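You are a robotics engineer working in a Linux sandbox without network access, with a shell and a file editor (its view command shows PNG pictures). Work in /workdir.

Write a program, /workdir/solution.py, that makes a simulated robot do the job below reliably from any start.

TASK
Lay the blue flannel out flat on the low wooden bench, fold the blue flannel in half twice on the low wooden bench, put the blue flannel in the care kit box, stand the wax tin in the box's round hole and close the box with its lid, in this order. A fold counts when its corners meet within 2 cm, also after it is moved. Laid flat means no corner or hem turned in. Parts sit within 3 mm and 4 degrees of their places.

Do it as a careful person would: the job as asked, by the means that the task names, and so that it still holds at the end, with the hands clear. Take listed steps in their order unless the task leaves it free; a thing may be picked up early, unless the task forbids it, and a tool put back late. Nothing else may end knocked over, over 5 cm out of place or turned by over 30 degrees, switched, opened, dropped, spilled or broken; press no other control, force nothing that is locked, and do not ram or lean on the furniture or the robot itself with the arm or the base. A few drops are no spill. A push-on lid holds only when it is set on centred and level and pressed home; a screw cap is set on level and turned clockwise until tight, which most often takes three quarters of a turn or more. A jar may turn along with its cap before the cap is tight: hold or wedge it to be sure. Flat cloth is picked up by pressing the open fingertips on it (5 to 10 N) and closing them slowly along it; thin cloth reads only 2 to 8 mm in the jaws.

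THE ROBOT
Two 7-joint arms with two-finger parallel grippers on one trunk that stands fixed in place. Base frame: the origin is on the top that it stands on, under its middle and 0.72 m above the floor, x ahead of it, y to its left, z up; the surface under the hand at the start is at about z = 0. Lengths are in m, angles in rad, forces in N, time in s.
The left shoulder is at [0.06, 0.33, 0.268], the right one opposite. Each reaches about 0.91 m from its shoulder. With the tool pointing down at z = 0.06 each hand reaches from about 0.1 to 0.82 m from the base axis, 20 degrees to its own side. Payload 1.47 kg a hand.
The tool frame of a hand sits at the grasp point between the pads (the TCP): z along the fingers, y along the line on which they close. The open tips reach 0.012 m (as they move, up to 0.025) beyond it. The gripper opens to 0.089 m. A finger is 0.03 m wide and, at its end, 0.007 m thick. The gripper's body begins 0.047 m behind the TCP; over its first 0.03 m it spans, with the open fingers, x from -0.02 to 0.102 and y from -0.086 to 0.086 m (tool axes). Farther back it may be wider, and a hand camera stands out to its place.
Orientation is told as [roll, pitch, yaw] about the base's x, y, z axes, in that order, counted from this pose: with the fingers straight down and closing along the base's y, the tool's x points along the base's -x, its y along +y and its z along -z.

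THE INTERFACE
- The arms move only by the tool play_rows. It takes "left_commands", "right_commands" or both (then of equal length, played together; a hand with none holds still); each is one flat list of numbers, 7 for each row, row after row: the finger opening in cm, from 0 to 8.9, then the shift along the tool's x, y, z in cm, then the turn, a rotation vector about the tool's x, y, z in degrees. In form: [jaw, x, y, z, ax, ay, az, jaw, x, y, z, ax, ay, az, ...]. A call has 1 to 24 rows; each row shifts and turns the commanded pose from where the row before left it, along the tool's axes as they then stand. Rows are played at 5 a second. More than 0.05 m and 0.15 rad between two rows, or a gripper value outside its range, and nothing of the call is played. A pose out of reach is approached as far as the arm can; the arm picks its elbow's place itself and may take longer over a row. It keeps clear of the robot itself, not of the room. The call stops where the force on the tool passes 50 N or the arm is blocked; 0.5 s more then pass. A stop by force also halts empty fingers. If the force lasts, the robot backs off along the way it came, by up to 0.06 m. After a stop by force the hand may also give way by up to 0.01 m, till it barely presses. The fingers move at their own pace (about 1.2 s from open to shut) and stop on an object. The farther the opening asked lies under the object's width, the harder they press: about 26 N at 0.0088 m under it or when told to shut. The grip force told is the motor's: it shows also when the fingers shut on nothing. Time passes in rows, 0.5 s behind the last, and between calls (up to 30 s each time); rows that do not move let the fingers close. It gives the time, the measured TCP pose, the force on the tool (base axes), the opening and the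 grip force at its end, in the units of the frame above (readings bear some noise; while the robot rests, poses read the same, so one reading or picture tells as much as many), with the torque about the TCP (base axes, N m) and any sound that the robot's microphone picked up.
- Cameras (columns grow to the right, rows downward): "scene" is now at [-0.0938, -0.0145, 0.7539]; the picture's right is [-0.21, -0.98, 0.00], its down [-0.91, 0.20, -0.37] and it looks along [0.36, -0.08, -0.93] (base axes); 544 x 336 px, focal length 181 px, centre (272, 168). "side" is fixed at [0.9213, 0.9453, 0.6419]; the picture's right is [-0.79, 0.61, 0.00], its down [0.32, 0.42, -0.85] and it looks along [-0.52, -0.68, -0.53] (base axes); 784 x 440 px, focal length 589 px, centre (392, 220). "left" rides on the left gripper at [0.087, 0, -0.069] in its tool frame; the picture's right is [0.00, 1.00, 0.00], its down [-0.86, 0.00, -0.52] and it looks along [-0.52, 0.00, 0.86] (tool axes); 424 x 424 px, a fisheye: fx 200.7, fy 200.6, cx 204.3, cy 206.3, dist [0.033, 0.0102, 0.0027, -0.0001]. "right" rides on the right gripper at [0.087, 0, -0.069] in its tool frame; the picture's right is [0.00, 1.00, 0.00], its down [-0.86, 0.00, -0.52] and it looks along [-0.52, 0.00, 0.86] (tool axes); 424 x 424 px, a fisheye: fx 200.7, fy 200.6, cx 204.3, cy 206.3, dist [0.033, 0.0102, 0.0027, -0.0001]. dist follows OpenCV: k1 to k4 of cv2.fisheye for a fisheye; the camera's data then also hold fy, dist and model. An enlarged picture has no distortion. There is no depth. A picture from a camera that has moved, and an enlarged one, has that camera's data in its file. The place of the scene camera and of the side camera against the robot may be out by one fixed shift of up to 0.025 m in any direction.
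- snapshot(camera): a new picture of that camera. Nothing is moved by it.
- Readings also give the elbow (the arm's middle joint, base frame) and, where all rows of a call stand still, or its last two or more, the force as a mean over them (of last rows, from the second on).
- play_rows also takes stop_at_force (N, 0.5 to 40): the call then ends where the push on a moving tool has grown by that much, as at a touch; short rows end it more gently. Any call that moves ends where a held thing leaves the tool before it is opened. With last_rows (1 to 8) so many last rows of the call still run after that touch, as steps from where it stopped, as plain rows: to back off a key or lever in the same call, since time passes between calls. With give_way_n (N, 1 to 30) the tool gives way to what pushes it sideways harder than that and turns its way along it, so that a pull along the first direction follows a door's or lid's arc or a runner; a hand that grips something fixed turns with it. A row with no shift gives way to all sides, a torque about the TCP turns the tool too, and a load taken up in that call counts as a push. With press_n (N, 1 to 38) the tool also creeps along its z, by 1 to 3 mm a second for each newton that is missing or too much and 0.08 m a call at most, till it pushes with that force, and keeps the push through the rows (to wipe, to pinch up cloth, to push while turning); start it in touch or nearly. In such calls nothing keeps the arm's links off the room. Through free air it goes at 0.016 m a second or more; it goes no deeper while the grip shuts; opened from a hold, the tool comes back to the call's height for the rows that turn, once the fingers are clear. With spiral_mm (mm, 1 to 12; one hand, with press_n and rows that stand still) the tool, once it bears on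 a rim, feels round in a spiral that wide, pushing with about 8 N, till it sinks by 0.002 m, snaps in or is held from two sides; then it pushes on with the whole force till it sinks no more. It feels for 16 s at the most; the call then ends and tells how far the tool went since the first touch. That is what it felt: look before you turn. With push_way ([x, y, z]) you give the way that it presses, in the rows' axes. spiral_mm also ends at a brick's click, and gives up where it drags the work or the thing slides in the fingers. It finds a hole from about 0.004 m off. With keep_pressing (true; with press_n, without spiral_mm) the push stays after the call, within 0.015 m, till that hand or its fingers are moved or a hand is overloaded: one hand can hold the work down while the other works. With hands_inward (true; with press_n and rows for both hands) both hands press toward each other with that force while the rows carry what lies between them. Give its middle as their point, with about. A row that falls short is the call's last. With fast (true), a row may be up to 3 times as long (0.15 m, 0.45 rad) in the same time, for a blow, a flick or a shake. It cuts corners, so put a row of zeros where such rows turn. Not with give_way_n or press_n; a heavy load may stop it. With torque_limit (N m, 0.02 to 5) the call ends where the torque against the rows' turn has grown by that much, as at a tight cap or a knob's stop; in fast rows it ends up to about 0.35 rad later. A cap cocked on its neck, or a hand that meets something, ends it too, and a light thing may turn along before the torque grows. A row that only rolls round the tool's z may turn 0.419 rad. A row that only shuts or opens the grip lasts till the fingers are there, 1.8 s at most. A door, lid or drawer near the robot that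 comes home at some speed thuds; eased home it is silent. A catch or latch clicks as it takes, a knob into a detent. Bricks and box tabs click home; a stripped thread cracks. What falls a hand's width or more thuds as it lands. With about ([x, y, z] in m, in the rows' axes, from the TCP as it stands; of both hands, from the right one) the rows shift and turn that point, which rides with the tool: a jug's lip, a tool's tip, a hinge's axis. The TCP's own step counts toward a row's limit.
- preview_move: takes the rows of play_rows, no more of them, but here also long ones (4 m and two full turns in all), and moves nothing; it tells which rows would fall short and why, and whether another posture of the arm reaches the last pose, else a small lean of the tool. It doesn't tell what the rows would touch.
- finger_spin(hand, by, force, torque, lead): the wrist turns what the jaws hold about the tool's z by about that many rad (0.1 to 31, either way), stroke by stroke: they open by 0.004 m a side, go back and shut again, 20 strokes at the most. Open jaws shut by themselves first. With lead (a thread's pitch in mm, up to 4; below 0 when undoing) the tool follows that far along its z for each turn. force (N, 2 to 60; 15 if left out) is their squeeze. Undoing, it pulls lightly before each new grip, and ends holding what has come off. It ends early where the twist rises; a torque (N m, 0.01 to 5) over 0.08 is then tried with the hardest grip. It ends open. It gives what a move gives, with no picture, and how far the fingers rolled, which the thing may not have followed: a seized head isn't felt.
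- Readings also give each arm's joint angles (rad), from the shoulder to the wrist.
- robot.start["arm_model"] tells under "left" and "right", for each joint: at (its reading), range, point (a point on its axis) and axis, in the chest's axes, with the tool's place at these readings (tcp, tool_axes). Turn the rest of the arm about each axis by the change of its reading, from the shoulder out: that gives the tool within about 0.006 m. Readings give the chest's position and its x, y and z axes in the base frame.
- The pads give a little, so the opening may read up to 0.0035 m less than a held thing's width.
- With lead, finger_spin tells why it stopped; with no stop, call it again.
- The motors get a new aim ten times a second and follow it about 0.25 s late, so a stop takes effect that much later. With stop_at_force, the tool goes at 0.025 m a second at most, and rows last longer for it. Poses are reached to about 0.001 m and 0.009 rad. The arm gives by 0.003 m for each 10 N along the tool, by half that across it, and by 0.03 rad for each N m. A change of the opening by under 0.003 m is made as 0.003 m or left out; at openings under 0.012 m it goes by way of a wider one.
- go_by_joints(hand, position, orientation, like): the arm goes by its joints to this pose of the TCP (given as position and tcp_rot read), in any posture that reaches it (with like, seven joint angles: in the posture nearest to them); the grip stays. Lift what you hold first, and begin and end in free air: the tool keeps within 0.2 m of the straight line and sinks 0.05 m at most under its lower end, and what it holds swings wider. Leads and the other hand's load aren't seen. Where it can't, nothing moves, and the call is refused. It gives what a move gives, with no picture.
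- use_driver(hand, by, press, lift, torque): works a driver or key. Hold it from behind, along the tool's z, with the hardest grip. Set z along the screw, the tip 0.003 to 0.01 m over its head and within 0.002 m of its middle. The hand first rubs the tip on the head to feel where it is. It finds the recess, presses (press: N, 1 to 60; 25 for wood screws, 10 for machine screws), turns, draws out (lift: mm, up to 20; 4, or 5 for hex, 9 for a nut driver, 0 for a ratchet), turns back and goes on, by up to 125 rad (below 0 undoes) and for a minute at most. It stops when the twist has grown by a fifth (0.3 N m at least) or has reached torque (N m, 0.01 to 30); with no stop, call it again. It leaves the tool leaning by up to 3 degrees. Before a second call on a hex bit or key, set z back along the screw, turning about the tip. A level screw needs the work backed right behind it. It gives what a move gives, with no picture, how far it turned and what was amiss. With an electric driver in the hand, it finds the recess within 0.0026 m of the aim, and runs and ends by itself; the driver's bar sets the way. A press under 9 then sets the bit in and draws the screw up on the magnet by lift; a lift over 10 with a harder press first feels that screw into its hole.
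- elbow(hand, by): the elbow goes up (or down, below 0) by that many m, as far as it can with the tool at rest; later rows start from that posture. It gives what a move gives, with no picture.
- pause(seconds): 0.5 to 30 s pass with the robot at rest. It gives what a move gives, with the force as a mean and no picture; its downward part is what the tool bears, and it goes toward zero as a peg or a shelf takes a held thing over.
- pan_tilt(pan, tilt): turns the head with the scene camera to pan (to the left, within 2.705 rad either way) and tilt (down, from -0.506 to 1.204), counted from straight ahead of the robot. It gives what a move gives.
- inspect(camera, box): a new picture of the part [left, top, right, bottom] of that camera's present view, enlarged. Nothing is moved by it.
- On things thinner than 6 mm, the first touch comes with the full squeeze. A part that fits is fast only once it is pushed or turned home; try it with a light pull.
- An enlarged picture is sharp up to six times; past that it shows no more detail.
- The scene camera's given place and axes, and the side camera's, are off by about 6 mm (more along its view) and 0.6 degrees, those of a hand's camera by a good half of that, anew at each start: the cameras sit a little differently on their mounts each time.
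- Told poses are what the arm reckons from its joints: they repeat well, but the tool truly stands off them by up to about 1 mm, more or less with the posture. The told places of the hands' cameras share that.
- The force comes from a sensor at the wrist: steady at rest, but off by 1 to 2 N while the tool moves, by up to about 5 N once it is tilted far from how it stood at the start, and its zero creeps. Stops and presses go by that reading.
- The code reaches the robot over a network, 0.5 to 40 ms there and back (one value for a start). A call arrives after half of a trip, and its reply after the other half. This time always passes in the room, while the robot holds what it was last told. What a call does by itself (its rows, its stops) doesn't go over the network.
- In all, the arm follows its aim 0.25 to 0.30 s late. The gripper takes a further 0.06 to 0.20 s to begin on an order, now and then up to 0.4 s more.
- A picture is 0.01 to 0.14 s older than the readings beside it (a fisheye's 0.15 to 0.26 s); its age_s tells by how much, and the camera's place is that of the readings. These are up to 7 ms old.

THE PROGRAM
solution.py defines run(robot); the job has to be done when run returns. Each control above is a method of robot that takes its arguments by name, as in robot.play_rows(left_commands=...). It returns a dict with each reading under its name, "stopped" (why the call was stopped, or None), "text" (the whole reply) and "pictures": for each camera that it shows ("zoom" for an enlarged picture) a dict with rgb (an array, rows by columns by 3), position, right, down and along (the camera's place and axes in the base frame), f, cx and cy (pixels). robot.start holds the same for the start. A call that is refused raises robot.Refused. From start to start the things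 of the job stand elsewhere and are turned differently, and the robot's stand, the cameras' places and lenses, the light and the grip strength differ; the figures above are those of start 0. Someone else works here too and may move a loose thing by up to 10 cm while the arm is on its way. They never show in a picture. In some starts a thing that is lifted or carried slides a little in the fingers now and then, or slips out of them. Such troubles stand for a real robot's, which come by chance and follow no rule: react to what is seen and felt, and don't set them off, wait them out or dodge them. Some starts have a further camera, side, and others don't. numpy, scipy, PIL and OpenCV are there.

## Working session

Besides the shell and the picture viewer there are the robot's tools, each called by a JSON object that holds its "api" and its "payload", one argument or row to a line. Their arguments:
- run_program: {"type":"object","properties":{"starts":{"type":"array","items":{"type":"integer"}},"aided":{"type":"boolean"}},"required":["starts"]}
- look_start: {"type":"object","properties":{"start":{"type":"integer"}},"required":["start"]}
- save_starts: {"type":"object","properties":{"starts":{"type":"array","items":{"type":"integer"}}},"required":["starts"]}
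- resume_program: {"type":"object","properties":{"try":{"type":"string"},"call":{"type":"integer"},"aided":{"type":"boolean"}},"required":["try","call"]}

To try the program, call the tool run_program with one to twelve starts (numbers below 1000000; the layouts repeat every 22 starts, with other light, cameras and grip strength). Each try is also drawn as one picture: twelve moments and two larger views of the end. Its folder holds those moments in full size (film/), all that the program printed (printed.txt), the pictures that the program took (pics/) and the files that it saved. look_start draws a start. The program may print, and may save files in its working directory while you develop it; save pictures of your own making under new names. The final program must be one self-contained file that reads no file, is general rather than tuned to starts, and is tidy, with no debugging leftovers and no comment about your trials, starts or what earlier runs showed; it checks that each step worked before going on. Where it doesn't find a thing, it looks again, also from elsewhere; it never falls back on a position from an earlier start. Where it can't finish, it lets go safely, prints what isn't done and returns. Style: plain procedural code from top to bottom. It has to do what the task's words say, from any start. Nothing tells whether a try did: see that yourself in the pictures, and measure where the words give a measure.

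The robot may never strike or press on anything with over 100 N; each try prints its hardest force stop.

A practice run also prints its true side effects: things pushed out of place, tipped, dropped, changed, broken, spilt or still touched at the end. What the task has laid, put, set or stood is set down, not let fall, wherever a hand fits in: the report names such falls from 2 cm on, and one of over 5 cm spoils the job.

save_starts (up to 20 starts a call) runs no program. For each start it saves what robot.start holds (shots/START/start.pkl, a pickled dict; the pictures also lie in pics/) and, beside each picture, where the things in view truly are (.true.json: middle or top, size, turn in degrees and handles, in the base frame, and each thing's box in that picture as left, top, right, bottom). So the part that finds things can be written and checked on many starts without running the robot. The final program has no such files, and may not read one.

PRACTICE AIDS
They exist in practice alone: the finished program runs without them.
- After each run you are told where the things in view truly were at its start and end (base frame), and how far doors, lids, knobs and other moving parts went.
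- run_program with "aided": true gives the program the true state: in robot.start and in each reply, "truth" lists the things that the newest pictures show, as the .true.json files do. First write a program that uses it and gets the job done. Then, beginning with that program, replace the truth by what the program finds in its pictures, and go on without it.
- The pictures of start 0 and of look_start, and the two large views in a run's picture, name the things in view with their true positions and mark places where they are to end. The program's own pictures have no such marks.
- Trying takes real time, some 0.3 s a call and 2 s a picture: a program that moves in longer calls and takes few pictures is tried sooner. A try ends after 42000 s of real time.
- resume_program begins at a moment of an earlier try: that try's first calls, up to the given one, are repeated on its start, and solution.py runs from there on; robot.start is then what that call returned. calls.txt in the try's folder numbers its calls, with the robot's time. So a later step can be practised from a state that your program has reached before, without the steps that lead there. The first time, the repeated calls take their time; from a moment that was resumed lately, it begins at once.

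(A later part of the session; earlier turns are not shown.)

{"api": "run_program", "payload": {
  "starts": [176,177,180,181,185,187,189,190,193,194,195,197],
  "aided": true
}}

```text
start 176: the program ran to its end; ended at 324 s after 226 calls; force stops 0; side effects: none; picture: runs/074_start176/film.png
truly, at the start (base frame, m): blue flannel middle [0.418, 0.038, 0.019], its own corners [[0.378, -0.034, 0.003], [0.475, 0.015, 0.002], [0.465, 0.14, 0.003], [0.331, 0.003, 0.003]], 28% lying open; low wooden bench top [0.297, 0.099, 0.0], turned 45.0 degrees; care kit box inside top [0.711, 0.159, 0.005], turned 45.0 degrees; red wax tin middle [0.146, -0.088, 0.016], turned 47.0 degrees; maple box lid middle [0.263, -0.256, 0.018], turned 51.0 degrees; care kit box middle [0.686, 0.184, 0.022], turned 45.0 degrees
truly, at the end (base frame, m): blue flannel middle [0.72, 0.164, 0.009], its own corners [[0.623, 0.162, 0.006], [0.63, 0.169, 0.013], [0.624, 0.159, 0.013], [0.623, 0.162, 0.008]], 25% lying open; low wooden bench top [0.297, 0.099, 0.0], turned 45.0 degrees; care kit box inside top [0.711, 0.159, 0.005], turned 45.0 degrees; red wax tin middle [0.146, -0.088, 0.016], turned 47.0 degrees; maple box lid middle [0.263, -0.256, 0.018], turned 51.0 degrees; care kit box middle [0.686, 0.184, 0.022], turned 45.0 degrees; maple neck middle [0.516, 0.121, -0.222], turned 45.0 degrees

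start 177: the program ran to its end; ended at 341 s after 227 calls; force stops 0; side effects: none; picture: runs/074_start177/film.png
truly, at the start (base frame, m): blue flannel middle [0.445, 0.057, 0.017], its own corners [[0.433, -0.042, 0.017], [0.512, 0.041, 0.001], [0.443, 0.183, 0.001], [0.349, 0.013, 0.002]], 29% lying open; low wooden bench top [0.297, 0.17, 0.0], turned 45.0 degrees; care kit box inside top [0.711, 0.23, 0.005], turned 45.0 degrees; red wax tin middle [0.124, -0.018, 0.016], turned 48.0 degrees; maple box lid middle [0.24, -0.173, 0.018], turned -57.0 degrees; care kit box middle [0.686, 0.255, 0.022], turned 45.0 degrees
truly, at the end (base frame, m): blue flannel middle [0.716, 0.234, 0.009], its own corners [[0.622, 0.236, 0.006], [0.624, 0.228, 0.019], [0.621, 0.228, 0.014], [0.62, 0.238, 0.008]], 25% lying open; low wooden bench top [0.297, 0.17, 0.0], turned 45.0 degrees; care kit box inside top [0.711, 0.23, 0.005], turned 45.0 degrees; red wax tin middle [0.124, -0.018, 0.016], turned 48.0 degrees; maple box lid middle [0.24, -0.174, 0.018], turned -57.0 degrees; care kit box middle [0.686, 0.255, 0.022], turned 45.0 degrees

start 180: the program ran to its end; ended at 303 s after 197 calls; force stops 0; side effects: none; picture: runs/074_start180/film.png
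truly, at the start (base frame, m): blue flannel middle [0.422, 0.048, 0.018], its own corners [[0.391, -0.03, 0.001], [0.489, 0.018, 0.002], [0.463, 0.152, 0.001], [0.304, 0.021, 0.003]], 30% lying open; low wooden bench top [0.297, 0.17, 0.0], turned 45.0 degrees; care kit box inside top [0.711, 0.23, 0.005], turned 45.0 degrees; red wax tin middle [0.112, -0.02, 0.016], turned 52.0 degrees; maple box lid middle [0.215, -0.185, 0.018], turned 138.0 degrees; care kit box middle [0.686, 0.254, 0.022], turned 45.0 degrees
truly, at the end (base frame, m): blue flannel middle [0.717, 0.236, 0.009], its own corners [[0.623, 0.236, 0.006], [0.621, 0.235, 0.01], [0.62, 0.233, 0.009], [0.623, 0.24, 0.007]], 25% lying open; low wooden bench top [0.297, 0.17, 0.0], turned 45.0 degrees; care kit box inside top [0.711, 0.23, 0.005], turned 45.0 degrees; red wax tin middle [0.112, -0.02, 0.016], turned 52.0 degrees; maple box lid middle [0.215, -0.185, 0.018], turned 138.0 degrees; care kit box middle [0.686, 0.254, 0.022], turned 45.0 degrees; neck parts board middle [0.364, 0.187, -0.247], turned 45.0 degrees

start 181: the program ran to its end; ended at 438 s after 299 calls; force stops 0; side effects: none; picture: runs/074_start181/film.png
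truly, at the start (base frame, m): blue flannel middle [0.444, -0.025, 0.018], its own corners [[0.41, -0.104, 0.007], [0.509, -0.055, 0.002], [0.454, 0.104, 0.001], [0.348, -0.061, 0.003]], 28% lying open; low wooden bench top [0.262, 0.134, 0.0], turned 45.0 degrees; care kit box inside top [0.675, 0.194, 0.005], turned 45.0 degrees; red wax tin middle [0.093, -0.043, 0.016], turned 56.0 degrees; maple box lid middle [0.226, -0.195, 0.018], turned -42.0 degrees; care kit box middle [0.651, 0.219, 0.022], turned 45.0 degrees
truly, at the end (base frame, m): blue flannel middle [0.685, 0.19, 0.01], its own corners [[0.583, 0.165, 0.006], [0.597, 0.185, 0.025], [0.595, 0.18, 0.012], [0.586, 0.168, 0.008]], 26% lying open; low wooden bench top [0.262, 0.134, 0.0], turned 45.0 degrees; care kit box inside top [0.676, 0.195, 0.005], turned 45.0 degrees; red wax tin middle [0.093, -0.043, 0.016], turned 56.0 degrees; maple box lid middle [0.227, -0.206, 0.018], turned -43.0 degrees; care kit box middle [0.651, 0.219, 0.022], turned 45.0 degrees; maple neck middle [0.481, 0.156, -0.222], turned 45.0 degrees

start 185: the program ran to its end; ended at 326 s after 225 calls; force stops 0; side effects: none; picture: runs/074_start185/film.png
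truly, at the start (base frame, m): blue flannel middle [0.452, 0.018, 0.017], its own corners [[0.446, -0.073, 0.01], [0.518, 0.008, 0.001], [0.46, 0.121, 0.001], [0.353, -0.056, 0.002]], 30% lying open; low wooden bench top [0.297, 0.17, 0.0], turned 45.0 degrees; care kit box inside top [0.711, 0.23, 0.005], turned 45.0 degrees; red wax tin middle [0.13, -0.007, 0.016], turned 59.0 degrees; maple box lid middle [0.264, -0.189, 0.018], turned -18.0 degrees; care kit box middle [0.686, 0.255, 0.022], turned 45.0 degrees
truly, at the end (base frame, m): blue flannel middle [0.712, 0.229, 0.009], its own corners [[0.615, 0.231, 0.006], [0.622, 0.228, 0.022], [0.615, 0.22, 0.009], [0.613, 0.232, 0.007]], 26% lying open; low wooden bench top [0.297, 0.17, 0.0], turned 45.0 degrees; care kit box inside top [0.711, 0.23, 0.005], turned 45.0 degrees; red wax tin middle [0.13, -0.007, 0.016], turned 59.0 degrees; maple box lid middle [0.265, -0.206, 0.018], turned -19.0 degrees; care kit box middle [0.686, 0.255, 0.022], turned 45.0 degrees; maple neck middle [0.516, 0.192, -0.222], turned 45.0 degrees

start 187: the program ran to its end; ended at 309 s after 220 calls; force stops 0; side effects: none; picture: runs/074_start187/film.png
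truly, at the start (base frame, m): blue flannel middle [0.455, 0.08, 0.018], its own corners [[0.439, -0.001, 0.006], [0.512, 0.077, 0.001], [0.465, 0.193, 0.001], [0.364, 0.019, 0.004]], 30% lying open; low wooden bench top [0.297, 0.17, 0.0], turned 45.0 degrees; care kit box inside top [0.711, 0.23, 0.005], turned 45.0 degrees; red wax tin middle [0.124, -0.026, 0.016], turned 47.0 degrees; maple box lid middle [0.26, -0.179, 0.018], turned 114.0 degrees; care kit box middle [0.686, 0.254, 0.022], turned 45.0 degrees
truly, at the end (base frame, m): blue flannel middle [0.719, 0.232, 0.01], its own corners [[0.628, 0.234, 0.006], [0.621, 0.238, 0.019], [0.618, 0.233, 0.01], [0.628, 0.236, 0.007]], 26% lying open; low wooden bench top [0.297, 0.17, 0.0], turned 45.0 degrees; care kit box inside top [0.711, 0.23, 0.005], turned 45.0 degrees; red wax tin middle [0.124, -0.026, 0.016], turned 47.0 degrees; maple box lid middle [0.26, -0.185, 0.018], turned 113.0 degrees; care kit box middle [0.686, 0.254, 0.022], turned 45.0 degrees; maple neck middle [0.516, 0.192, -0.222], turned 45.0 degrees

start 189: the program ran to its end; ended at 358 s after 250 calls; force stops 0; side effects: none; picture: runs/074_start189/film.png
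truly, at the start (base frame, m): blue flannel middle [0.359, 0.099, 0.017], its own corners [[0.329, 0.005, 0.008], [0.42, 0.082, 0.002], [0.388, 0.195, 0.003], [0.251, 0.062, 0.002]], 28% lying open; low wooden bench top [0.297, 0.17, 0.0], turned 45.0 degrees; care kit box inside top [0.711, 0.23, 0.005], turned 45.0 degrees; red wax tin middle [0.126, -0.011, 0.016], turned 74.0 degrees; maple box lid middle [0.22, -0.223, 0.018], turned 43.0 degrees
truly, at the end (base frame, m): blue flannel middle [0.425, 0.06, 0.002], its own corners [[0.264, 0.087, 0.001], [0.547, 0.16, 0.001], [0.551, 0.164, 0.008], [0.267, 0.092, 0.001]], 51% lying open; low wooden bench top [0.297, 0.17, 0.0], turned 45.0 degrees; care kit box inside top [0.711, 0.23, 0.005], turned 45.0 degrees; red wax tin middle [0.126, -0.011, 0.016], turned 74.0 degrees; maple box lid middle [0.22, -0.223, 0.018], turned 43.0 degrees; care kit box middle [0.686, 0.254, 0.022], turned 45.0 degrees

start 190: the program ran to its end; ended at 195 s after 130 calls; force stops 0; side effects: none; picture: runs/074_start190/film.png
truly, at the start (base frame, m): blue flannel middle [0.415, 0.028, 0.018], its own corners [[0.378, -0.056, 0.002], [0.477, 0.006, 0.002], [0.456, 0.149, 0.001], [0.29, -0.001, 0.003]], 34% lying open; low wooden bench top [0.297, 0.17, 0.0], turned 45.0 degrees; care kit box inside top [0.711, 0.23, 0.005], turned 45.0 degrees; red wax tin middle [0.133, -0.009, 0.016], turned 32.0 degrees; maple box lid middle [0.234, -0.159, 0.018], turned 126.0 degrees; care kit box middle [0.686, 0.254, 0.022], turned 45.0 degrees
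truly, at the end (base frame, m): blue flannel middle [0.443, 0.069, 0.002], its own corners [[0.275, 0.066, 0.001], [0.538, 0.199, 0.001], [0.562, 0.179, 0.003], [0.285, 0.074, 0.002]], 53% lying open; low wooden bench top [0.297, 0.17, 0.0], turned 45.0 degrees; care kit box inside top [0.711, 0.23, 0.005], turned 45.0 degrees; red wax tin middle [0.133, -0.009, 0.016], turned 32.0 degrees; maple box lid middle [0.232, -0.168, 0.018], turned 124.0 degrees; care kit box middle [0.686, 0.254, 0.022], turned 45.0 degrees

start 193: the program ran to its end; ended at 289 s after 193 calls; force stops 0; side effects: none; picture: runs/074_start193/film.png
truly, at the start (base frame, m): blue flannel middle [0.455, 0.062, 0.017], its own corners [[0.452, -0.009, 0.001], [0.529, 0.059, 0.002], [0.454, 0.166, 0.004], [0.364, 0.005, 0.003]], 30% lying open; low wooden bench top [0.297, 0.17, 0.0], turned 45.0 degrees; care kit box inside top [0.711, 0.23, 0.005], turned 45.0 degrees; red wax tin middle [0.112, -0.021, 0.016], turned 51.0 degrees; maple box lid middle [0.25, -0.18, 0.018], turned 116.0 degrees; care kit box middle [0.686, 0.254, 0.022], turned 45.0 degrees
truly, at the end (base frame, m): blue flannel middle [0.381, 0.098, 0.002], its own corners [[0.214, 0.118, 0.001], [0.493, 0.215, 0.001], [0.515, 0.192, 0.002], [0.227, 0.125, 0.008]], 53% lying open; low wooden bench top [0.297, 0.17, 0.0], turned 45.0 degrees; care kit box inside top [0.711, 0.23, 0.005], turned 45.0 degrees; red wax tin middle [0.112, -0.021, 0.016], turned 51.0 degrees; maple box lid middle [0.249, -0.187, 0.018], turned 114.0 degrees

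start 194: the program ran to its end; ended at 253 s after 178 calls; force stops 0; side effects: none; picture: runs/074_start194/film.png
truly, at the start (base frame, m): blue flannel middle [0.408, 0.036, 0.02], its own corners [[0.391, -0.051, 0.009], [0.468, 0.023, 0.003], [0.429, 0.147, 0.001], [0.32, -0.008, 0.003]], 30% lying open; low wooden bench top [0.297, 0.17, 0.0], turned 45.0 degrees; care kit box inside top [0.711, 0.23, 0.005], turned 45.0 degrees; red wax tin middle [0.12, -0.018, 0.016], turned 53.0 degrees; maple box lid middle [0.208, -0.213, 0.018], turned -135.0 degrees; care kit box middle [0.686, 0.254, 0.022], turned 45.0 degrees; order board middle [0.325, 0.141, -0.14], turned 45.0 degrees
truly, at the end (base frame, m): blue flannel middle [0.489, 0.029, 0.001], its own corners [[0.48, -0.172, 0.006], [0.694, 0.025, 0.001], [0.493, 0.231, 0.001], [0.282, 0.033, 0.001]], 95% lying open; low wooden bench top [0.297, 0.17, 0.0], turned 45.0 degrees; care kit box inside top [0.711, 0.23, 0.005], turned 45.0 degrees; red wax tin middle [0.12, -0.018, 0.016], turned 53.0 degrees; maple box lid middle [0.208, -0.213, 0.018], turned -135.0 degrees; care kit box middle [0.686, 0.254, 0.022], turned 45.0 degrees; order board middle [0.325, 0.141, -0.14], turned 45.0 degrees; maple neck middle [0.516, 0.192, -0.222], turned 45.0 degrees; tuner jig middle [0.407, 0.293, -0.222], turned 45.0 degrees; neck parts board middle [0.364, 0.187, -0.247], turned 45.0 degrees
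truly, parts that move: small brown carton right bottom flap turns from 90 (shut) to 0 (open) degrees: -0 at the start, -0 to -0 on the way, -0 at the end; small brown carton front bottom flap turns from 90 (shut) to 0 (open) degrees: 0 at the start, 0 to 0 on the way, 0 at the end

start 195: the program ran to its end; ended at 381 s after 254 calls; force stops 0; side effects: none; picture: runs/074_start195/film.png
truly, at the start (base frame, m): blue flannel middle [0.397, 0.089, 0.02], its own corners [[0.34, 0.014, 0.004], [0.447, 0.05, 0.002], [0.472, 0.181, 0.001], [0.303, 0.084, 0.003]], 30% lying open; low wooden bench top [0.297, 0.17, 0.0], turned 45.0 degrees; care kit box inside top [0.711, 0.23, 0.005], turned 45.0 degrees; red wax tin middle [0.146, -0.015, 0.016], turned 47.0 degrees; maple box lid middle [0.211, -0.226, 0.018], turned 46.0 degrees
truly, at the end (base frame, m): blue flannel middle [0.713, 0.226, 0.009], its own corners [[0.619, 0.225, 0.006], [0.623, 0.225, 0.024], [0.616, 0.216, 0.008], [0.615, 0.222, 0.006]], 26% lying open; low wooden bench top [0.297, 0.17, 0.0], turned 45.0 degrees; care kit box inside top [0.711, 0.23, 0.005], turned 45.0 degrees; red wax tin middle [0.146, -0.015, 0.016], turned 47.0 degrees; maple box lid middle [0.211, -0.226, 0.018], turned 46.0 degrees; care kit box middle [0.686, 0.254, 0.022], turned 45.0 degrees

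start 197: the program ran to its end; ended at 175 s after 111 calls; force stops 0; side effects: none; picture: runs/074_start197/film.png
truly, at the start (base frame, m): blue flannel middle [0.394, 0.021, 0.018], its own corners [[0.355, -0.051, 0.008], [0.46, -0.01, 0.002], [0.412, 0.144, 0.001], [0.301, -0.01, 0.003]], 28% lying open; low wooden bench top [0.297, 0.17, 0.0], turned 45.0 degrees; care kit box inside top [0.711, 0.23, 0.005], turned 45.0 degrees; red wax tin middle [0.124, -0.025, 0.016], turned 36.0 degrees; maple box lid middle [0.22, -0.213, 0.018], turned -141.0 degrees; care kit box middle [0.686, 0.254, 0.022], turned 45.0 degrees
truly, at the end (base frame, m): blue flannel middle [0.414, 0.069, 0.002], its own corners [[0.252, 0.08, 0.001], [0.532, 0.168, 0.001], [0.542, 0.172, 0.001], [0.257, 0.112, 0.001]], 54% lying open; low wooden bench top [0.297, 0.17, 0.0], turned 45.0 degrees; care kit box inside top [0.711, 0.23, 0.005], turned 45.0 degrees; red wax tin middle [0.124, -0.025, 0.016], turned 36.0 degrees; maple box lid middle [0.22, -0.213, 0.018], turned -141.0 degrees; care kit box middle [0.686, 0.254, 0.022], turned 45.0 degrees
```

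```bash
cd /workdir; for s in 176 177 180 181 185 187; do echo "== $s"; awk '/STAT/{f=1} f' runs/074_start$s/log.txt | cut -c1-200 | awk 'NR==1 || /s0 |s1 |s2 |s3 |lifted|down|left|back|scooped|pressed|wiped|!!/' ; done
```

```text
== 176
[ 323.5  2122] STAT bite0.028 
 154s s0 a0.97 D12/15 [285 286 287 293] o0.95 z15: diag 13 in45 pull12.2 
 175s s0 a0.98 D-10/-8 [286 288 293 295] o0.96 z15: way-80 turn-37 l2.8/r2.8 sym-129,-129,125,132 l2.8/r2.8 
 216s s1 a0.52 [2 4] o0.51 z11: hem l axis10 far-299 l(z0.9 Fz12.5 Fo-0.7 inner0.55) r(z0.4 Fz12.8 Fo-1.5 inner0.63) l4.4/r3.7 
    lifted w3.9/2.1 top32 0(-5 2 z1) 1(-270 -1 z17) 2(-270 -2 z24) 3(-5 3 z3) l3.9/r2.1 
    down w3.9/2.1 top31 0(-4 2 z1) 1(-32 -1 z15) 2(-32 -3 z22) 3(-4 3 z3) 
    left w53.1/53.1 top19 0(-4 5 z1) 1(1 9 z15) 2(8 8 z11) 3(-3 7 z3) 
 256s s2 a0.27 [16] o0.27 z19: L158 0(-4 -2 z1) 1(0 2 z15) 2(7 1 z11) 3(-3 -1 z3) l4.8 
    scooped w4.8 top40 0(-4 -2 z1) 1(1 1 z16) 2(8 1 z11) 3(-4 -1 z3) 
    lifted w4.4 top55 0(-4 -1 z1) 1(1 0 z17) 2(7 0 z12) 3(-3 1 z3) 
 284s s3 a0.25 [20] o0.25 z29: L151 0(0 2 z6) 1(-2 -2 z25) 2(3 -1 z18) 3(-1 1 z8) 
    pressed12 w0.0 top29 0(-0 2 z6) 1(-2 -2 z23) 2(3 -2 z18) 3(-1 1 z8) 
    pressed50 w0.0 top30 0(-0 2 z6) 1(-2 -2 z23) 2(3 -2 z17) 3(-1 1 z8) 
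    pressed100 w0.0 top30 0(-0 2 z6) 1(-2 -2 z23) 2(3 -2 z17) 3(-1 2 z8) 
    wiped w53.1 top30 0(-1 2 z6) 1(-1 -2 z22) 2(3 -1 z16) 3(-1 1 z8) 
    wiped w29.7 top30 0(2 1 z6) 1(-8 -0 z13) 2(4 -2 z13) 3(2 1 z8)
== 177
[ 340.6  2228] STAT bite0.028 
 167s s0 a1.00 D19/18 [289 291 293 297] o0.98 z7: diag 13 in45 pull13.2 
 186s s0 a0.98 D-9/-12 [287 288 288 293] o0.95 z7: way-70 turn-22 l3.3/r2.6 sym-131,-131,128,130 l2.6/r2.6 
 227s s1 a0.52 [4 5] o0.51 z12: hem l axis19 far-297 l(z0.4 Fz11.6 Fo-0.6 inner0.52) r(z-0.1 Fz11.6 Fo0.9 inner0.27) l4.0/r4.3 
    lifted w4.0/4.3 top36 0(-8 -1 z1) 1(-268 -6 z19) 2(-268 2 z27) 3(-9 1 z4) l4.0/r4.3 
    down w4.0/4.3 top35 0(-7 -2 z1) 1(-31 -7 z19) 2(-31 2 z27) 3(-8 0 z5) 
    left w52.8/52.8 top21 0(-6 -2 z1) 1(6 -5 z16) 2(12 -5 z9) 3(-6 1 z5) 
 268s s2 a0.28 [20] o0.27 z21: L159 0(-7 1 z1) 1(4 -2 z16) 2(11 -3 z9) 3(-7 4 z5) l5.3 
    scooped w5.3 top37 0(-8 0 z1) 1(5 -2 z16) 2(11 -2 z9) 3(-9 3 z5) 
    lifted w5.0 top57 0(-4 2 z1) 1(1 -3 z18) 2(8 -3 z12) 3(-5 4 z5) 
 299s s3 a0.26 [23] o0.26 z28: L155 0(0 4 z6) 1(-5 -6 z26) 2(4 -4 z20) 3(1 5 z9) 
    pressed12 w0.0 top28 0(-0 4 z6) 1(-4 -5 z23) 2(4 -4 z17) 3(1 5 z10) 
    pressed50 w0.0 top28 0(-0 4 z6) 1(-4 -5 z22) 2(4 -4 z17) 3(1 5 z10) 
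    pressed100 w0.0 top28 0(-0 4 z6) 1(-4 -5 z22) 2(4 -4 z18) 3(1 5 z10) 
    wiped w52.8 top28 0(-1 4 z6) 1(-2 -3 z23) 2(3 -5 z17) 3(-0 4 z10) 
    wiped w30.0 top28 0(-3 2 z6) 1(2 -5 z19) 2(4 -3 z14) 3(-3 5 z8)
== 180
[ 302.5  2066] STAT bite0.044 
 127s s0 a1.00 D22/22 [285 290 294 294] o0.99 z7: diag 13 in45 pull14.7 
 147s s0 a0.98 D-8/-9 [289 289 290 292] o0.96 z7: way-77 turn-30 l2.2/r3.0 sym-129,-131,125,131 l2.2/r3.0 
 192s s1 a0.52 [3 4] o0.52 z10: hem l axis13 far-300 l(z-2.2 Fz13.4 Fo-2.2 inner0.72) r(z-2.4 Fz12.3 Fo-1.1 inner0.71) l4.1/r5.6 
    lifted w4.1/5.2 top36 0(-10 1 z1) 1(-263 6 z5) 2(-254 6 z21) 3(-9 1 z3) l4.1/r5.2 
    down w4.1/5.2 top36 0(-7 -1 z1) 1(-56 1 z9) 2(-44 0 z20) 3(-6 1 z3) 
    left w52.9/53.3 top19 0(-7 0 z1) 1(6 1 z8) 2(11 1 z8) 3(-5 1 z3) 
 233s s2 a0.27 [20] o0.27 z19: L158 0(-8 -0 z1) 1(5 1 z8) 2(10 -0 z8) 3(-6 0 z3) l4.4 
    scooped w4.4 top27 0(-8 -2 z1) 1(5 1 z9) 2(10 0 z8) 3(-7 0 z3) 
    lifted w4.4 top57 0(-6 -0 z1) 1(3 -0 z9) 2(8 -0 z9) 3(-5 1 z3) 
 262s s3 a0.25 [15] o0.25 z29: L152 0(-0 2 z6) 1(-1 -3 z20) 2(1 -1 z19) 3(-0 1 z8) 
    pressed12 w0.0 top29 0(-1 2 z6) 1(-0 -2 z18) 2(2 -1 z17) 3(-1 2 z8) 
    pressed50 w0.0 top29 0(-0 1 z6) 1(-1 -2 z17) 2(2 -1 z16) 3(-0 1 z8) 
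    pressed100 w0.0 top29 0(-0 1 z6) 1(-1 -2 z17) 2(2 -1 z16) 3(-0 1 z8) 
    wiped w52.9 top29 0(-1 1 z6) 1(-0 -1 z17) 2(2 -1 z15) 3(-1 1 z8) 
    wiped w30.0 top30 0(-1 -1 z6) 1(1 -0 z10) 2(3 -1 z9) 3(-4 2 z7)
== 181
[ 438.4  2640] STAT bite0.028 
 194s s0 a1.01 D18/17 [289 292 295 296] o0.99 z7: diag 13 in45 pull13.1 
 218s s0 a0.99 D-9/-9 [288 291 293 294] o0.96 z7: way-79 turn-30 l2.7/r2.7 sym-129,-131,129,129 l2.7/r2.7 
 260s s1 a0.52 [4 4] o0.51 z12: hem l axis11 far-299 l(z0.3 Fz12.2 Fo0.1 inner0.56) r(z0.4 Fz11.9 Fo-1.0 inner0.63) l2.7/r3.6 
    lifted w2.0/2.0 top34 0(-6 5 z1) 1(-298 -5 z1) 2(-267 1 z30) 3(-9 3 z4) 
    back w52.4/52.8 top9 0(-8 5 z1) 1(-302 -3 z1) 2(-302 -4 z5) 3(-11 3 z4) 
 296s s1 a0.53 [4 4] o0.51 z9: hem l axis11 far-301 l(z0.3 Fz12.9 Fo-1.6 inner0.78) r(z0.3 Fz11.6 Fo-0.2 inner0.58) l6.0/r2.4 
    lifted w2.0/2.0 top34 0(-6 1 z1) 1(-299 -11 z1) 2(-272 -3 z31) 3(-9 1 z4) 
    back w52.4/53.2 top9 0(-6 1 z1) 1(-300 -9 z1) 2(-302 -7 z6) 3(-10 0 z4) 
 332s s1 a0.53 [5 5] o0.51 z9: hem l axis10 far-300 l(z-1.6 Fz12.5 Fo-0.9 inner0.68) r(z-1.8 Fz11.6 Fo-0.8 inner0.54) l8.8/r3.2 
    lifted w3.2/3.2 top44 0(1 1 z1) 1(-253 -5 z17) 2(-253 -16 z31) 3(-3 1 z4) l3.2/r3.2 
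    down w3.2/3.2 top43 0(2 2 z1) 1(-43 -1 z16) 2(-43 -12 z30) 3(-1 1 z3) 
    left w52.8/52.4 top22 0(4 2 z1) 1(-6 1 z18) 2(2 -2 z12) 3(1 2 z3) 
 367s s2 a0.27 [20] o0.26 z22: L157 0(4 1 z1) 1(-6 0 z18) 2(1 -2 z12) 3(1 1 z3) l6.0 
    scooped w6.0 top35 0(3 1 z1) 1(-5 -1 z18) 2(2 -2 z11) 3(-0 1 z3) 
    lifted w3.6 top56 0(3 2 z1) 1(-5 -2 z18) 2(3 -3 z12) 3(-1 3 z3) 
 399s s3 a0.27 [32] o0.26 z32: L158 0(12 -1 z6) 1(-13 1 z25) 2(-7 0 z18) 3(8 -1 z10) 
    pressed12 w0.0 top32 0(12 -1 z6) 1(-14 2 z23) 2(-6 0 z16) 3(8 -1 z9) 
    pressed50 w0.0 top31 0(12 -1 z6) 1(-14 2 z23) 2(-6 0 z16) 3(8 -1 z9) 
    pressed100 w0.0 top31 0(12 -1 z6) 1(-14 2 z23) 2(-6 0 z16) 3(8 -1 z9) 
    wiped w52.8 top31 0(11 -1 z6) 1(-12 3 z22) 2(-7 0 z17) 3(8 -1 z8) 
    wiped w31.2 top31 0(12 -1 z6) 1(-12 2 z25) 2(-7 -0 z12) 3(8 -1 z8)
== 185
[ 326.3  2150] STAT bite0.028 
 155s s0 a1.00 D20/19 [287 288 294 294] o0.99 z6: diag 1x in45 pull13.8 
 178s s0 a0.99 D-7/-7 [288 291 291 291] o0.98 z6: way-77 turn-38 l2.7/r2.7 sym-130,-129,127,131 l2.7/r2.7 
 219s s1 a0.52 [2 5] o0.51 z12: hem l axis13 far-299 l(z0.4 Fz12.5 Fo-1.0 inner0.54) r(z0.2 Fz12.1 Fo-0.3 inner0.53) l3.9/r3.1 
    lifted w3.1/2.7 top32 0(-12 4 z1) 1(-269 -4 z17) 2(-269 -8 z32) 3(-12 4 z3) l3.1/r2.7 
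    down w3.5/2.7 top41 0(-9 4 z1) 1(-31 -7 z16) 2(-30 -0 z41) 3(-9 5 z3) 
    left w52.6/53.0 top20 0(-9 4 z1) 1(-0 -3 z16) 2(10 -1 z8) 3(-7 5 z3) 
 259s s2 a0.28 [20] o0.27 z20: L158 0(-7 2 z1) 1(1 -4 z16) 2(11 -2 z8) 3(-5 4 z3) l6.2 
    scooped w6.2 top29 0(-7 2 z1) 1(2 -3 z17) 2(12 -1 z8) 3(-7 3 z3) 
    lifted w3.9 top61 0(-6 3 z1) 1(0 -4 z17) 2(10 -3 z8) 3(-5 4 z2) 
 289s s3 a0.26 [21] o0.26 z26: L155 0(-0 5 z6) 1(-7 -5 z23) 2(6 -5 z16) 3(1 5 z8) 
    pressed12 w0.0 top26 0(0 5 z6) 1(-6 -5 z22) 2(6 -5 z15) 3(0 5 z8) 
    pressed50 w0.0 top25 0(-0 6 z6) 1(-7 -5 z22) 2(7 -6 z15) 3(0 5 z8) 
    pressed100 w0.0 top25 0(-0 6 z6) 1(-7 -5 z22) 2(7 -6 z15) 3(1 5 z8) 
    wiped w53.0 top25 0(-1 5 z6) 1(-6 -5 z22) 2(7 -5 z14) 3(-0 5 z8) 
    wiped w28.5 top25 0(-1 3 z6) 1(-4 -4 z22) 2(6 -5 z9) 3(-1 5 z7)
== 187
[ 308.9  1962] STAT bite0.044 
 144s s0 a1.00 D21/19 [286 292 293 296] o1.00 z7: diag 13 in45 pull13.6 
 164s s0 a0.99 D-6/-8 [289 291 294 294] o0.99 z8: way-75 turn-30 l2.8/r2.8 sym-131,-131,127,130 l2.8/r2.8 
 205s s1 a0.52 [2 5] o0.51 z12: hem l axis14 far-301 l(z-1.5 Fz13.0 Fo-1.4 inner0.69) r(z-2.1 Fz11.9 Fo-0.5 inner0.54) l6.9/r6.0 
    lifted w6.4/5.3 top35 0(-12 -2 z1) 1(-266 -11 z5) 2(-256 -2 z27) 3(-11 1 z2) l6.4/r5.3 
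    down w6.4/5.3 top34 0(-9 -2 z1) 1(-57 -11 z8) 2(-44 -4 z25) 3(-8 -1 z3) 
    left w52.9/53.1 top19 0(-8 -3 z1) 1(3 -4 z7) 2(9 -1 z2) 3(-7 -0 z2) 
 242s s2 a0.27 [16] o0.27 z19: L159 0(-7 -0 z1) 1(4 -2 z7) 2(9 1 z2) 3(-6 2 z2) l3.7 
    scooped w3.7 top24 0(-8 -2 z1) 1(5 -2 z6) 2(10 2 z1) 3(-7 1 z2) 
    lifted w3.7 top57 0(-8 -1 z1) 1(5 -2 z6) 2(10 2 z2) 3(-7 1 z2) 
 271s s3 a0.27 [15] o0.26 z27: L157 0(-4 -3 z6) 1(1 2 z16) 2(8 2 z13) 3(-4 -1 z8) 
    pressed12 w0.0 top27 0(-4 -3 z6) 1(1 2 z13) 2(8 2 z9) 3(-4 -1 z7) 
    pressed50 w0.0 top27 0(-5 -3 z6) 1(1 2 z13) 2(8 2 z8) 3(-4 -1 z7) 
    pressed100 w0.0 top27 0(-5 -3 z6) 1(1 2 z13) 2(8 2 z8) 3(-4 -1 z7) 
    wiped w53.1 top27 0(-5 -3 z6) 1(2 3 z13) 2(8 2 z7) 3(-4 -2 z8) 
    wiped w31.3 top26 0(-2 -4 z6) 1(0 4 z19) 2(6 2 z10) 3(-4 -2 z7)
```

```bash
cd /workdir && for s in 189 195; do echo "== $s"; awk '/STAT/{f=1} f' runs/074_start$s/log.txt | cut -c1-200 | awk 'NR==1 || /s0 |s1 |s2 |s3 |lifted|down|left|back|scooped|pressed|wiped|!!/' ; done; for s in 190 193 194 197; do echo "== $s"; awk '/STAT/{f=1} f' runs/074_start$s/log.txt | cut -c1-260; done
```

```text
== 189
[ 357.6  2219] STAT bite0.028 
 152s s0 a1.00 D17/16 [288 288 293 296] o1.00 z8: diag 13 in45 pull12.6 
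 172s s0 a1.00 D-7/-10 [286 290 293 295] o0.97 z6: way-76 turn-30 l2.7/r2.7 sym-128,-129,127,133 l2.7/r2.7 
 213s s1 a0.52 [2 4] o0.52 z12: hem l axis14 far-302 l(z0.6 Fz13.5 Fo-1.7 inner0.59) r(z0.4 Fz12.1 Fo-0.6 inner0.24) l4.1/r4.1 
    lifted w2.0/1.5 top30 0(-10 2 z1) 1(-303 -11 z1) 2(-270 2 z30) 3(-8 3 z2) 
    back w52.9/53.2 top11 0(-10 2 z1) 1(-305 -7 z1) 2(-304 1 z2) 3(-8 3 z2) 
 251s s1 a0.53 [2 8] o0.52 z11: hem l axis14 far-301 l(z0.6 Fz12.3 Fo-1.3 inner0.75) r(z0.1 Fz12.7 Fo-2.4 inner0.67) l2.7/r2.4 
    lifted w2.7/2.4 top34 0(-10 -1 z1) 1(-271 -12 z17) 2(-270 6 z31) 3(-11 3 z1) 
    back w52.0/53.2 top13 0(-10 -1 z1) 1(-302 -5 z1) 2(-304 2 z7) 3(-12 3 z1) 
 285s s1 a0.53 [4 9] o0.51 z13: hem l axis15 far-301 l(z-1.2 Fz12.8 Fo-1.1 inner0.67) r(z-2.1 Fz12.4 Fo-2.4 inner0.61) l2.7/r7.1 
    lifted w2.7/6.0 top44 0(7 -2 z1) 1(-254 -7 z17) 2(-254 -2 z44) 3(6 1 z1) 
    back w52.9/52.9 top13 0(6 -2 z1) 1(-285 -3 z1) 2(-291 -5 z8) 3(4 1 z1) 
 321s s1 a0.53 [4 9] o0.51 z13: hem l axis14 far-303 l(z0.9 Fz12.8 Fo-0.9 inner0.76) r(z0.2 Fz11.1 Fo-0.3 inner0.61) l2.7/r2.7 
    lifted w2.0/1.5 top32 0(-6 -3 z1) 1(-294 -4 z1) 2(-270 2 z29) 3(-9 2 z1) 
    back w52.9/52.9 top15 0(-6 -3 z1) 1(-298 -2 z1) 2(-303 1 z8) 3(-10 2 z1) 
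 358s s1 a0.53 [6 9] o0.51 z15: !! the flannel doesn't lie neatly
== 195
[ 380.8  2355] STAT bite0.028 
 115s s0 a1.00 D22/21 [289 289 292 294] o0.99 z7: diag 13 in45 pull14.5 
 136s s0 a0.99 D-8/-10 [286 288 291 292] o0.98 z7: way-76 turn-30 l2.9/r2.9 sym-130,-130,127,129 l2.9/r2.9 
 177s s1 a0.52 [2 5] o0.51 z12: hem l axis15 far-301 l(z0.5 Fz12.9 Fo-2.4 inner0.77) r(z0.1 Fz12.5 Fo-0.6 inner0.60) l3.8/r3.2 
    lifted w1.6/1.6 top30 0(-11 3 z1) 1(-302 -6 z1) 2(-270 7 z29) 3(-11 3 z4) 
    back w53.1/52.8 top9 0(-11 3 z1) 1(-305 -0 z1) 2(-302 5 z3) 3(-11 3 z4) 
 216s s1 a0.53 [3 7] o0.51 z9: hem l axis15 far-298 l(z0.3 Fz12.9 Fo-0.9 inner0.61) r(z0.2 Fz13.5 Fo-1.1 inner0.61) l2.9/r2.6 
    lifted w2.6/2.6 top33 0(-9 1 z1) 1(-268 -6 z17) 2(-267 5 z30) 3(-10 1 z4) 
    back w52.8/53.1 top9 0(-9 1 z1) 1(-300 0 z1) 2(-299 6 z6) 3(-10 1 z4) 
 253s s1 a0.53 [3 7] o0.51 z9: hem l axis15 far-298 l(z-1.4 Fz12.9 Fo-1.1 inner0.65) r(z-2.2 Fz12.4 Fo-1.2 inner0.71) l3.2/r6.1 
    lifted w3.2/3.8 top40 0(-6 -1 z1) 1(-253 -4 z18) 2(-253 1 z40) 3(-7 -3 z4) l3.2/r3.8 
    down w3.2/3.8 top39 0(-6 -2 z1) 1(-45 -9 z17) 2(-46 -4 z39) 3(-6 -2 z4) 
    released w24.3/24.0 top24 0(-6 -2 z1) 1(-20 -12 z22) 2(2 -5 z13) 3(-6 -2 z3) !! stopped in row 4 (right hand): the held thing left the tool;  
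 314s s2 a0.28 [14] o0.27 z21: L160 0(-2 0 z1) 1(-4 2 z14) 2(7 -3 z8) 3(-2 1 z3) l10.9 
    scooped w10.9 top20 0(-1 -0 z1) 1(-5 1 z14) 2(8 -2 z8) 3(-2 1 z3) 
    lifted w3.8 top57 0(-1 1 z1) 1(-4 -1 z14) 2(7 -3 z8) 3(-2 2 z3) 
 340s s3 a0.26 [17] o0.26 z26: L156 0(1 3 z6) 1(-8 -1 z20) 2(6 -4 z16) 3(1 2 z9) 
    pressed12 w0.0 top26 0(1 3 z6) 1(-8 -1 z20) 2(6 -4 z15) 3(1 2 z8) 
    pressed50 w0.0 top26 0(1 3 z6) 1(-7 -1 z19) 2(6 -3 z15) 3(0 1 z8) 
    pressed100 w0.0 top26 0(1 3 z6) 1(-7 -1 z19) 2(6 -3 z14) 3(0 1 z8) 
    wiped w52.8 top26 0(0 3 z6) 1(-7 -1 z18) 2(6 -4 z13) 3(0 2 z8) 
    wiped w29.4 top26 0(-3 2 z6) 1(-5 -1 z24) 2(6 -3 z8) 3(2 2 z6)
== 190
[ 195.3  1194] STAT bite0.028 
 28s sNone a0.34 [104 117] o0.34 z57: pair(l2* rx)drag217 (60,60)z-0.2 l2.9 pair(lx* r3)drag0 (60,60)z0.4 r2.5 span257 
 111s sNone a0.97 D18/14 [274 284 289 293] o0.95 z14: hem0 305 lx:44/rx:44 
 134s s0 a1.00 D14/13 [287 289 293 294] o0.98 z6: diag 13 in45 pull11.6 
 154s s0 a0.99 D-9/-10 [287 291 291 293] o0.98 z8: way-66 turn-22 l2.9/r2.9 sym-130,-132,116,129 l2.9/r2.9 
 195s sNone a0.53 [13 31] o0.53 z15: !! the flannel doesn't lie neatly
== 193
[ 288.6  1605] STAT bite0.044 
 29s sNone a0.31 [ 89 103] o0.30 z50: pair(l2* r3)drag7 tease l2(60,20):70 tease r3(60,16):62 share0.83 
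 63s sNone a0.38 [124 135 173 226] o0.39 z55: pair(l2* rx)drag162 tease l2(60,24):70 
 92s sNone a0.48 [114 153 224 241] o0.48 z51: pair(l2* r3)drag0 (60,60)z0.0 l2.4 (60,60)z0.4 r2.9 span257 
 153s sNone a0.96 D11/7 [270 288 289 289] o0.96 z16: hem0 298 lx:42/rx:42 
 177s s0 a1.01 D17/14 [287 290 294 294] o0.99 z7: diag 13 in45 pull12.1 
 199s s0 a0.99 D-6/-8 [289 291 291 292] o0.98 z10: way-78 turn-30 l2.4/r3.1 sym-130,-139,117,132 !! the fingers got a poor bite 
 246s s0 a0.99 D-4/-6 [284 289 289 290] o0.97 z8: way-74 turn-22 l2.9/r2.9 sym-131,-142,117,129 l2.9/r2.9 
 289s sNone a0.53 [16 32] o0.53 z15: !! the flannel doesn't lie neatly
== 194
[ 252.8  1552] STAT bite0.028 
 26s sNone a0.30 [ 83 107] o0.30 z64: pair(l2* r3)drag0 tease l2(60,30):70 tease r3(60,42):70 share0.65 refused 
 62s sNone a0.36 [ 97 110] o0.37 z54: pair(l2* r3)drag0 (56,48)z-0.7 l2.7 (60,60)z-0.3 r2.7 span262 
 127s sNone a0.87 D56/54 [246 260 285 296] o0.86 z28: pair(l1* r0)drag0 (60,56)z-0.2 l2.7 (60,60)z-0.5 r2.7 span251 
 196s sNone a0.98 D18/17 [279 279 282 295] o0.97 z12: hem0 292 lx:41/rx:41 
 216s s0 a1.00 D16/17 [290 292 292 295] o0.98 z9: diag 13 in45 pull12.9 
 236s sNone a0.96 D-13/-11 [286 286 287 291] o0.94 z9: hem1 286 lx:34/rx:34 !! the flannel would not lie as it should
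== 197
[ 174.7  1058] STAT bite0.044 
 28s sNone a0.28 [ 68 113] o0.28 z51: pair(l2* r3)drag40 (56,54)z-0.2 l3.3 (60,52)z0.0 r2.7 span237 
 93s sNone a0.97 D19/23 [274 279 283 289] o0.94 z13: hem0 286 lx:39/rx:39 
 115s s0 a1.01 D16/21 [285 289 289 292] o0.98 z12: diag 13 in45 pull14.4 
 135s s0 a0.99 D-12/-7 [286 289 289 291] o0.97 z9: way-75 turn-30 l2.7/r2.7 sym-118,-130,128,139 l2.7/r2.7 
 175s sNone a0.54 [11 32] o0.54 z15: !! the flannel doesn't lie neatly
```

```bash
cd /workdir; ls; ls src; wc -l src/*; cat build.py
```

```text
build.py
bz.py
cfeat.py
cfit.py
corners028.pkl
cornerset.py
cornv.py
cpair.py
cs.py
curl.py
cview.py
cz.py
dev.py
dog.py
ed.py
f1data.py
f2acc.py
f2cent.py
f2data.py
f2err.py
f2take.py
flatf.py
folderr.py
foldf.py
g1.py
g2.py
g3.py
gath.py
geo.py
gripv.py
heapv.py
inhand.py
j.py
lab.sh
lay.py
lidh.py
m.py
mkresume.py
mkvar.py
mock.py
ov.py
pairf.py
phase.py
pics
plant.py
pr.py
raw.py
runs
second.py
seq.py
shear.py
shearq.py
shots
sides.py
solution.py
src
src_027
src_028
src_029
src_032
src_033
src_037
src_038
src_039
src_040
src_043
src_044
src_045
src_046
src_048
src_053
src_056
src_058
src_059
src_064
src_066
src_069
src_070b
src_072
st.sh
start0
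strokez.py
t_fold.py
takev.py
teasev.py
ten.py
tentd.py
tinf.py
tinh.py
tinq.py
tinv.py
tipd.py
tipe.py
tipf.py
tipg.py
tools_ov.py
topq.py
tops.py
topv.py
v
zoomg.py
base.py
clothact.py
clothvis.py
devlog.py
e1.py
e10.py
e2.py
e3.py
e4.py
e5.py
e6.py
e7.py
e8.py
e9.py
final.py
find.py
head.py
l1.py
l2.py
l3.py
l4.py
l5.py
l6.py
l7.py
l8.py
l9.py
motion.py
plan.py
rigid.py
rigidact.py
state.py
vis.py
    90 src/base.py
   730 src/clothact.py
   197 src/clothvis.py
   192 src/devlog.py
    45 src/e1.py
    31 src/e10.py
    30 src/e2.py
   108 src/e3.py
    20 src/e4.py
   155 src/e5.py
    92 src/e6.py
    24 src/e7.py
    85 src/e8.py
    99 src/e9.py
    40 src/final.py
   135 src/find.py
    37 src/head.py
    28 src/l1.py
    44 src/l2.py
    34 src/l3.py
    86 src/l4.py
    73 src/l5.py
    56 src/l6.py
    18 src/l7.py
    37 src/l8.py
    74 src/l9.py
   313 src/motion.py
   141 src/plan.py
   213 src/rigid.py
   168 src/rigidact.py
    10 src/state.py
   125 src/vis.py
  3530 total
"""build.py MAIN [PATIENCE] -> solution.py with the development logs; build.py tidy -> without them."""
import sys,ast,os,re
main=sys.argv[1]; tidy=main=='tidy'
parts=['head']+['devlog']*(not tidy)+['vis','clothvis','motion','rigid','plan','find','clothact','rigidact']+(['state'] if main[0]=='l' else [])+['final' if tidy else main]
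s='\n'.join(open(f'/workdir/src/{p}.py').read() for p in parts)
if len(sys.argv)>2: s=s.replace('PATIENCE = 1200','PATIENCE = '+sys.argv[2])
s=s.replace('XVAR',os.environ.get('VAR','{}'))
if tidy:
    dev=r'(log|spy|show|check|note_\w+|cloth_stat|stack_stat|STAT\.append)\(|TAG\[0\] ='
    s=''.join(l for l in s.splitlines(True) if not re.match(r'\s*(if [^\n]*: )?(%s)'%dev,l))
    out=[]; L=s.splitlines(True)
    for i,l in enumerate(L):
        m=re.match(r'(\s*)(except .*) as (\w+):\n',l)
        if m:
            body=''
            for n in L[i+1:]:
                if n.strip() and len(n)-len(n.lstrip())<=len(m[1]): break
                body+=n
            if not re.search(r'\b%s\b'%m[3],body): l=m[1]+m[2]+':\n'
        out.append(l)
    s=re.sub(r'\n{4,}','\n\n\n',''.join(out))
    s=re.sub(r'([^\n])\n\n(# -----)',r'\1\n\n\n\2',s)
ast.parse(s); open('/workdir/solution.py','w').write(s)
```

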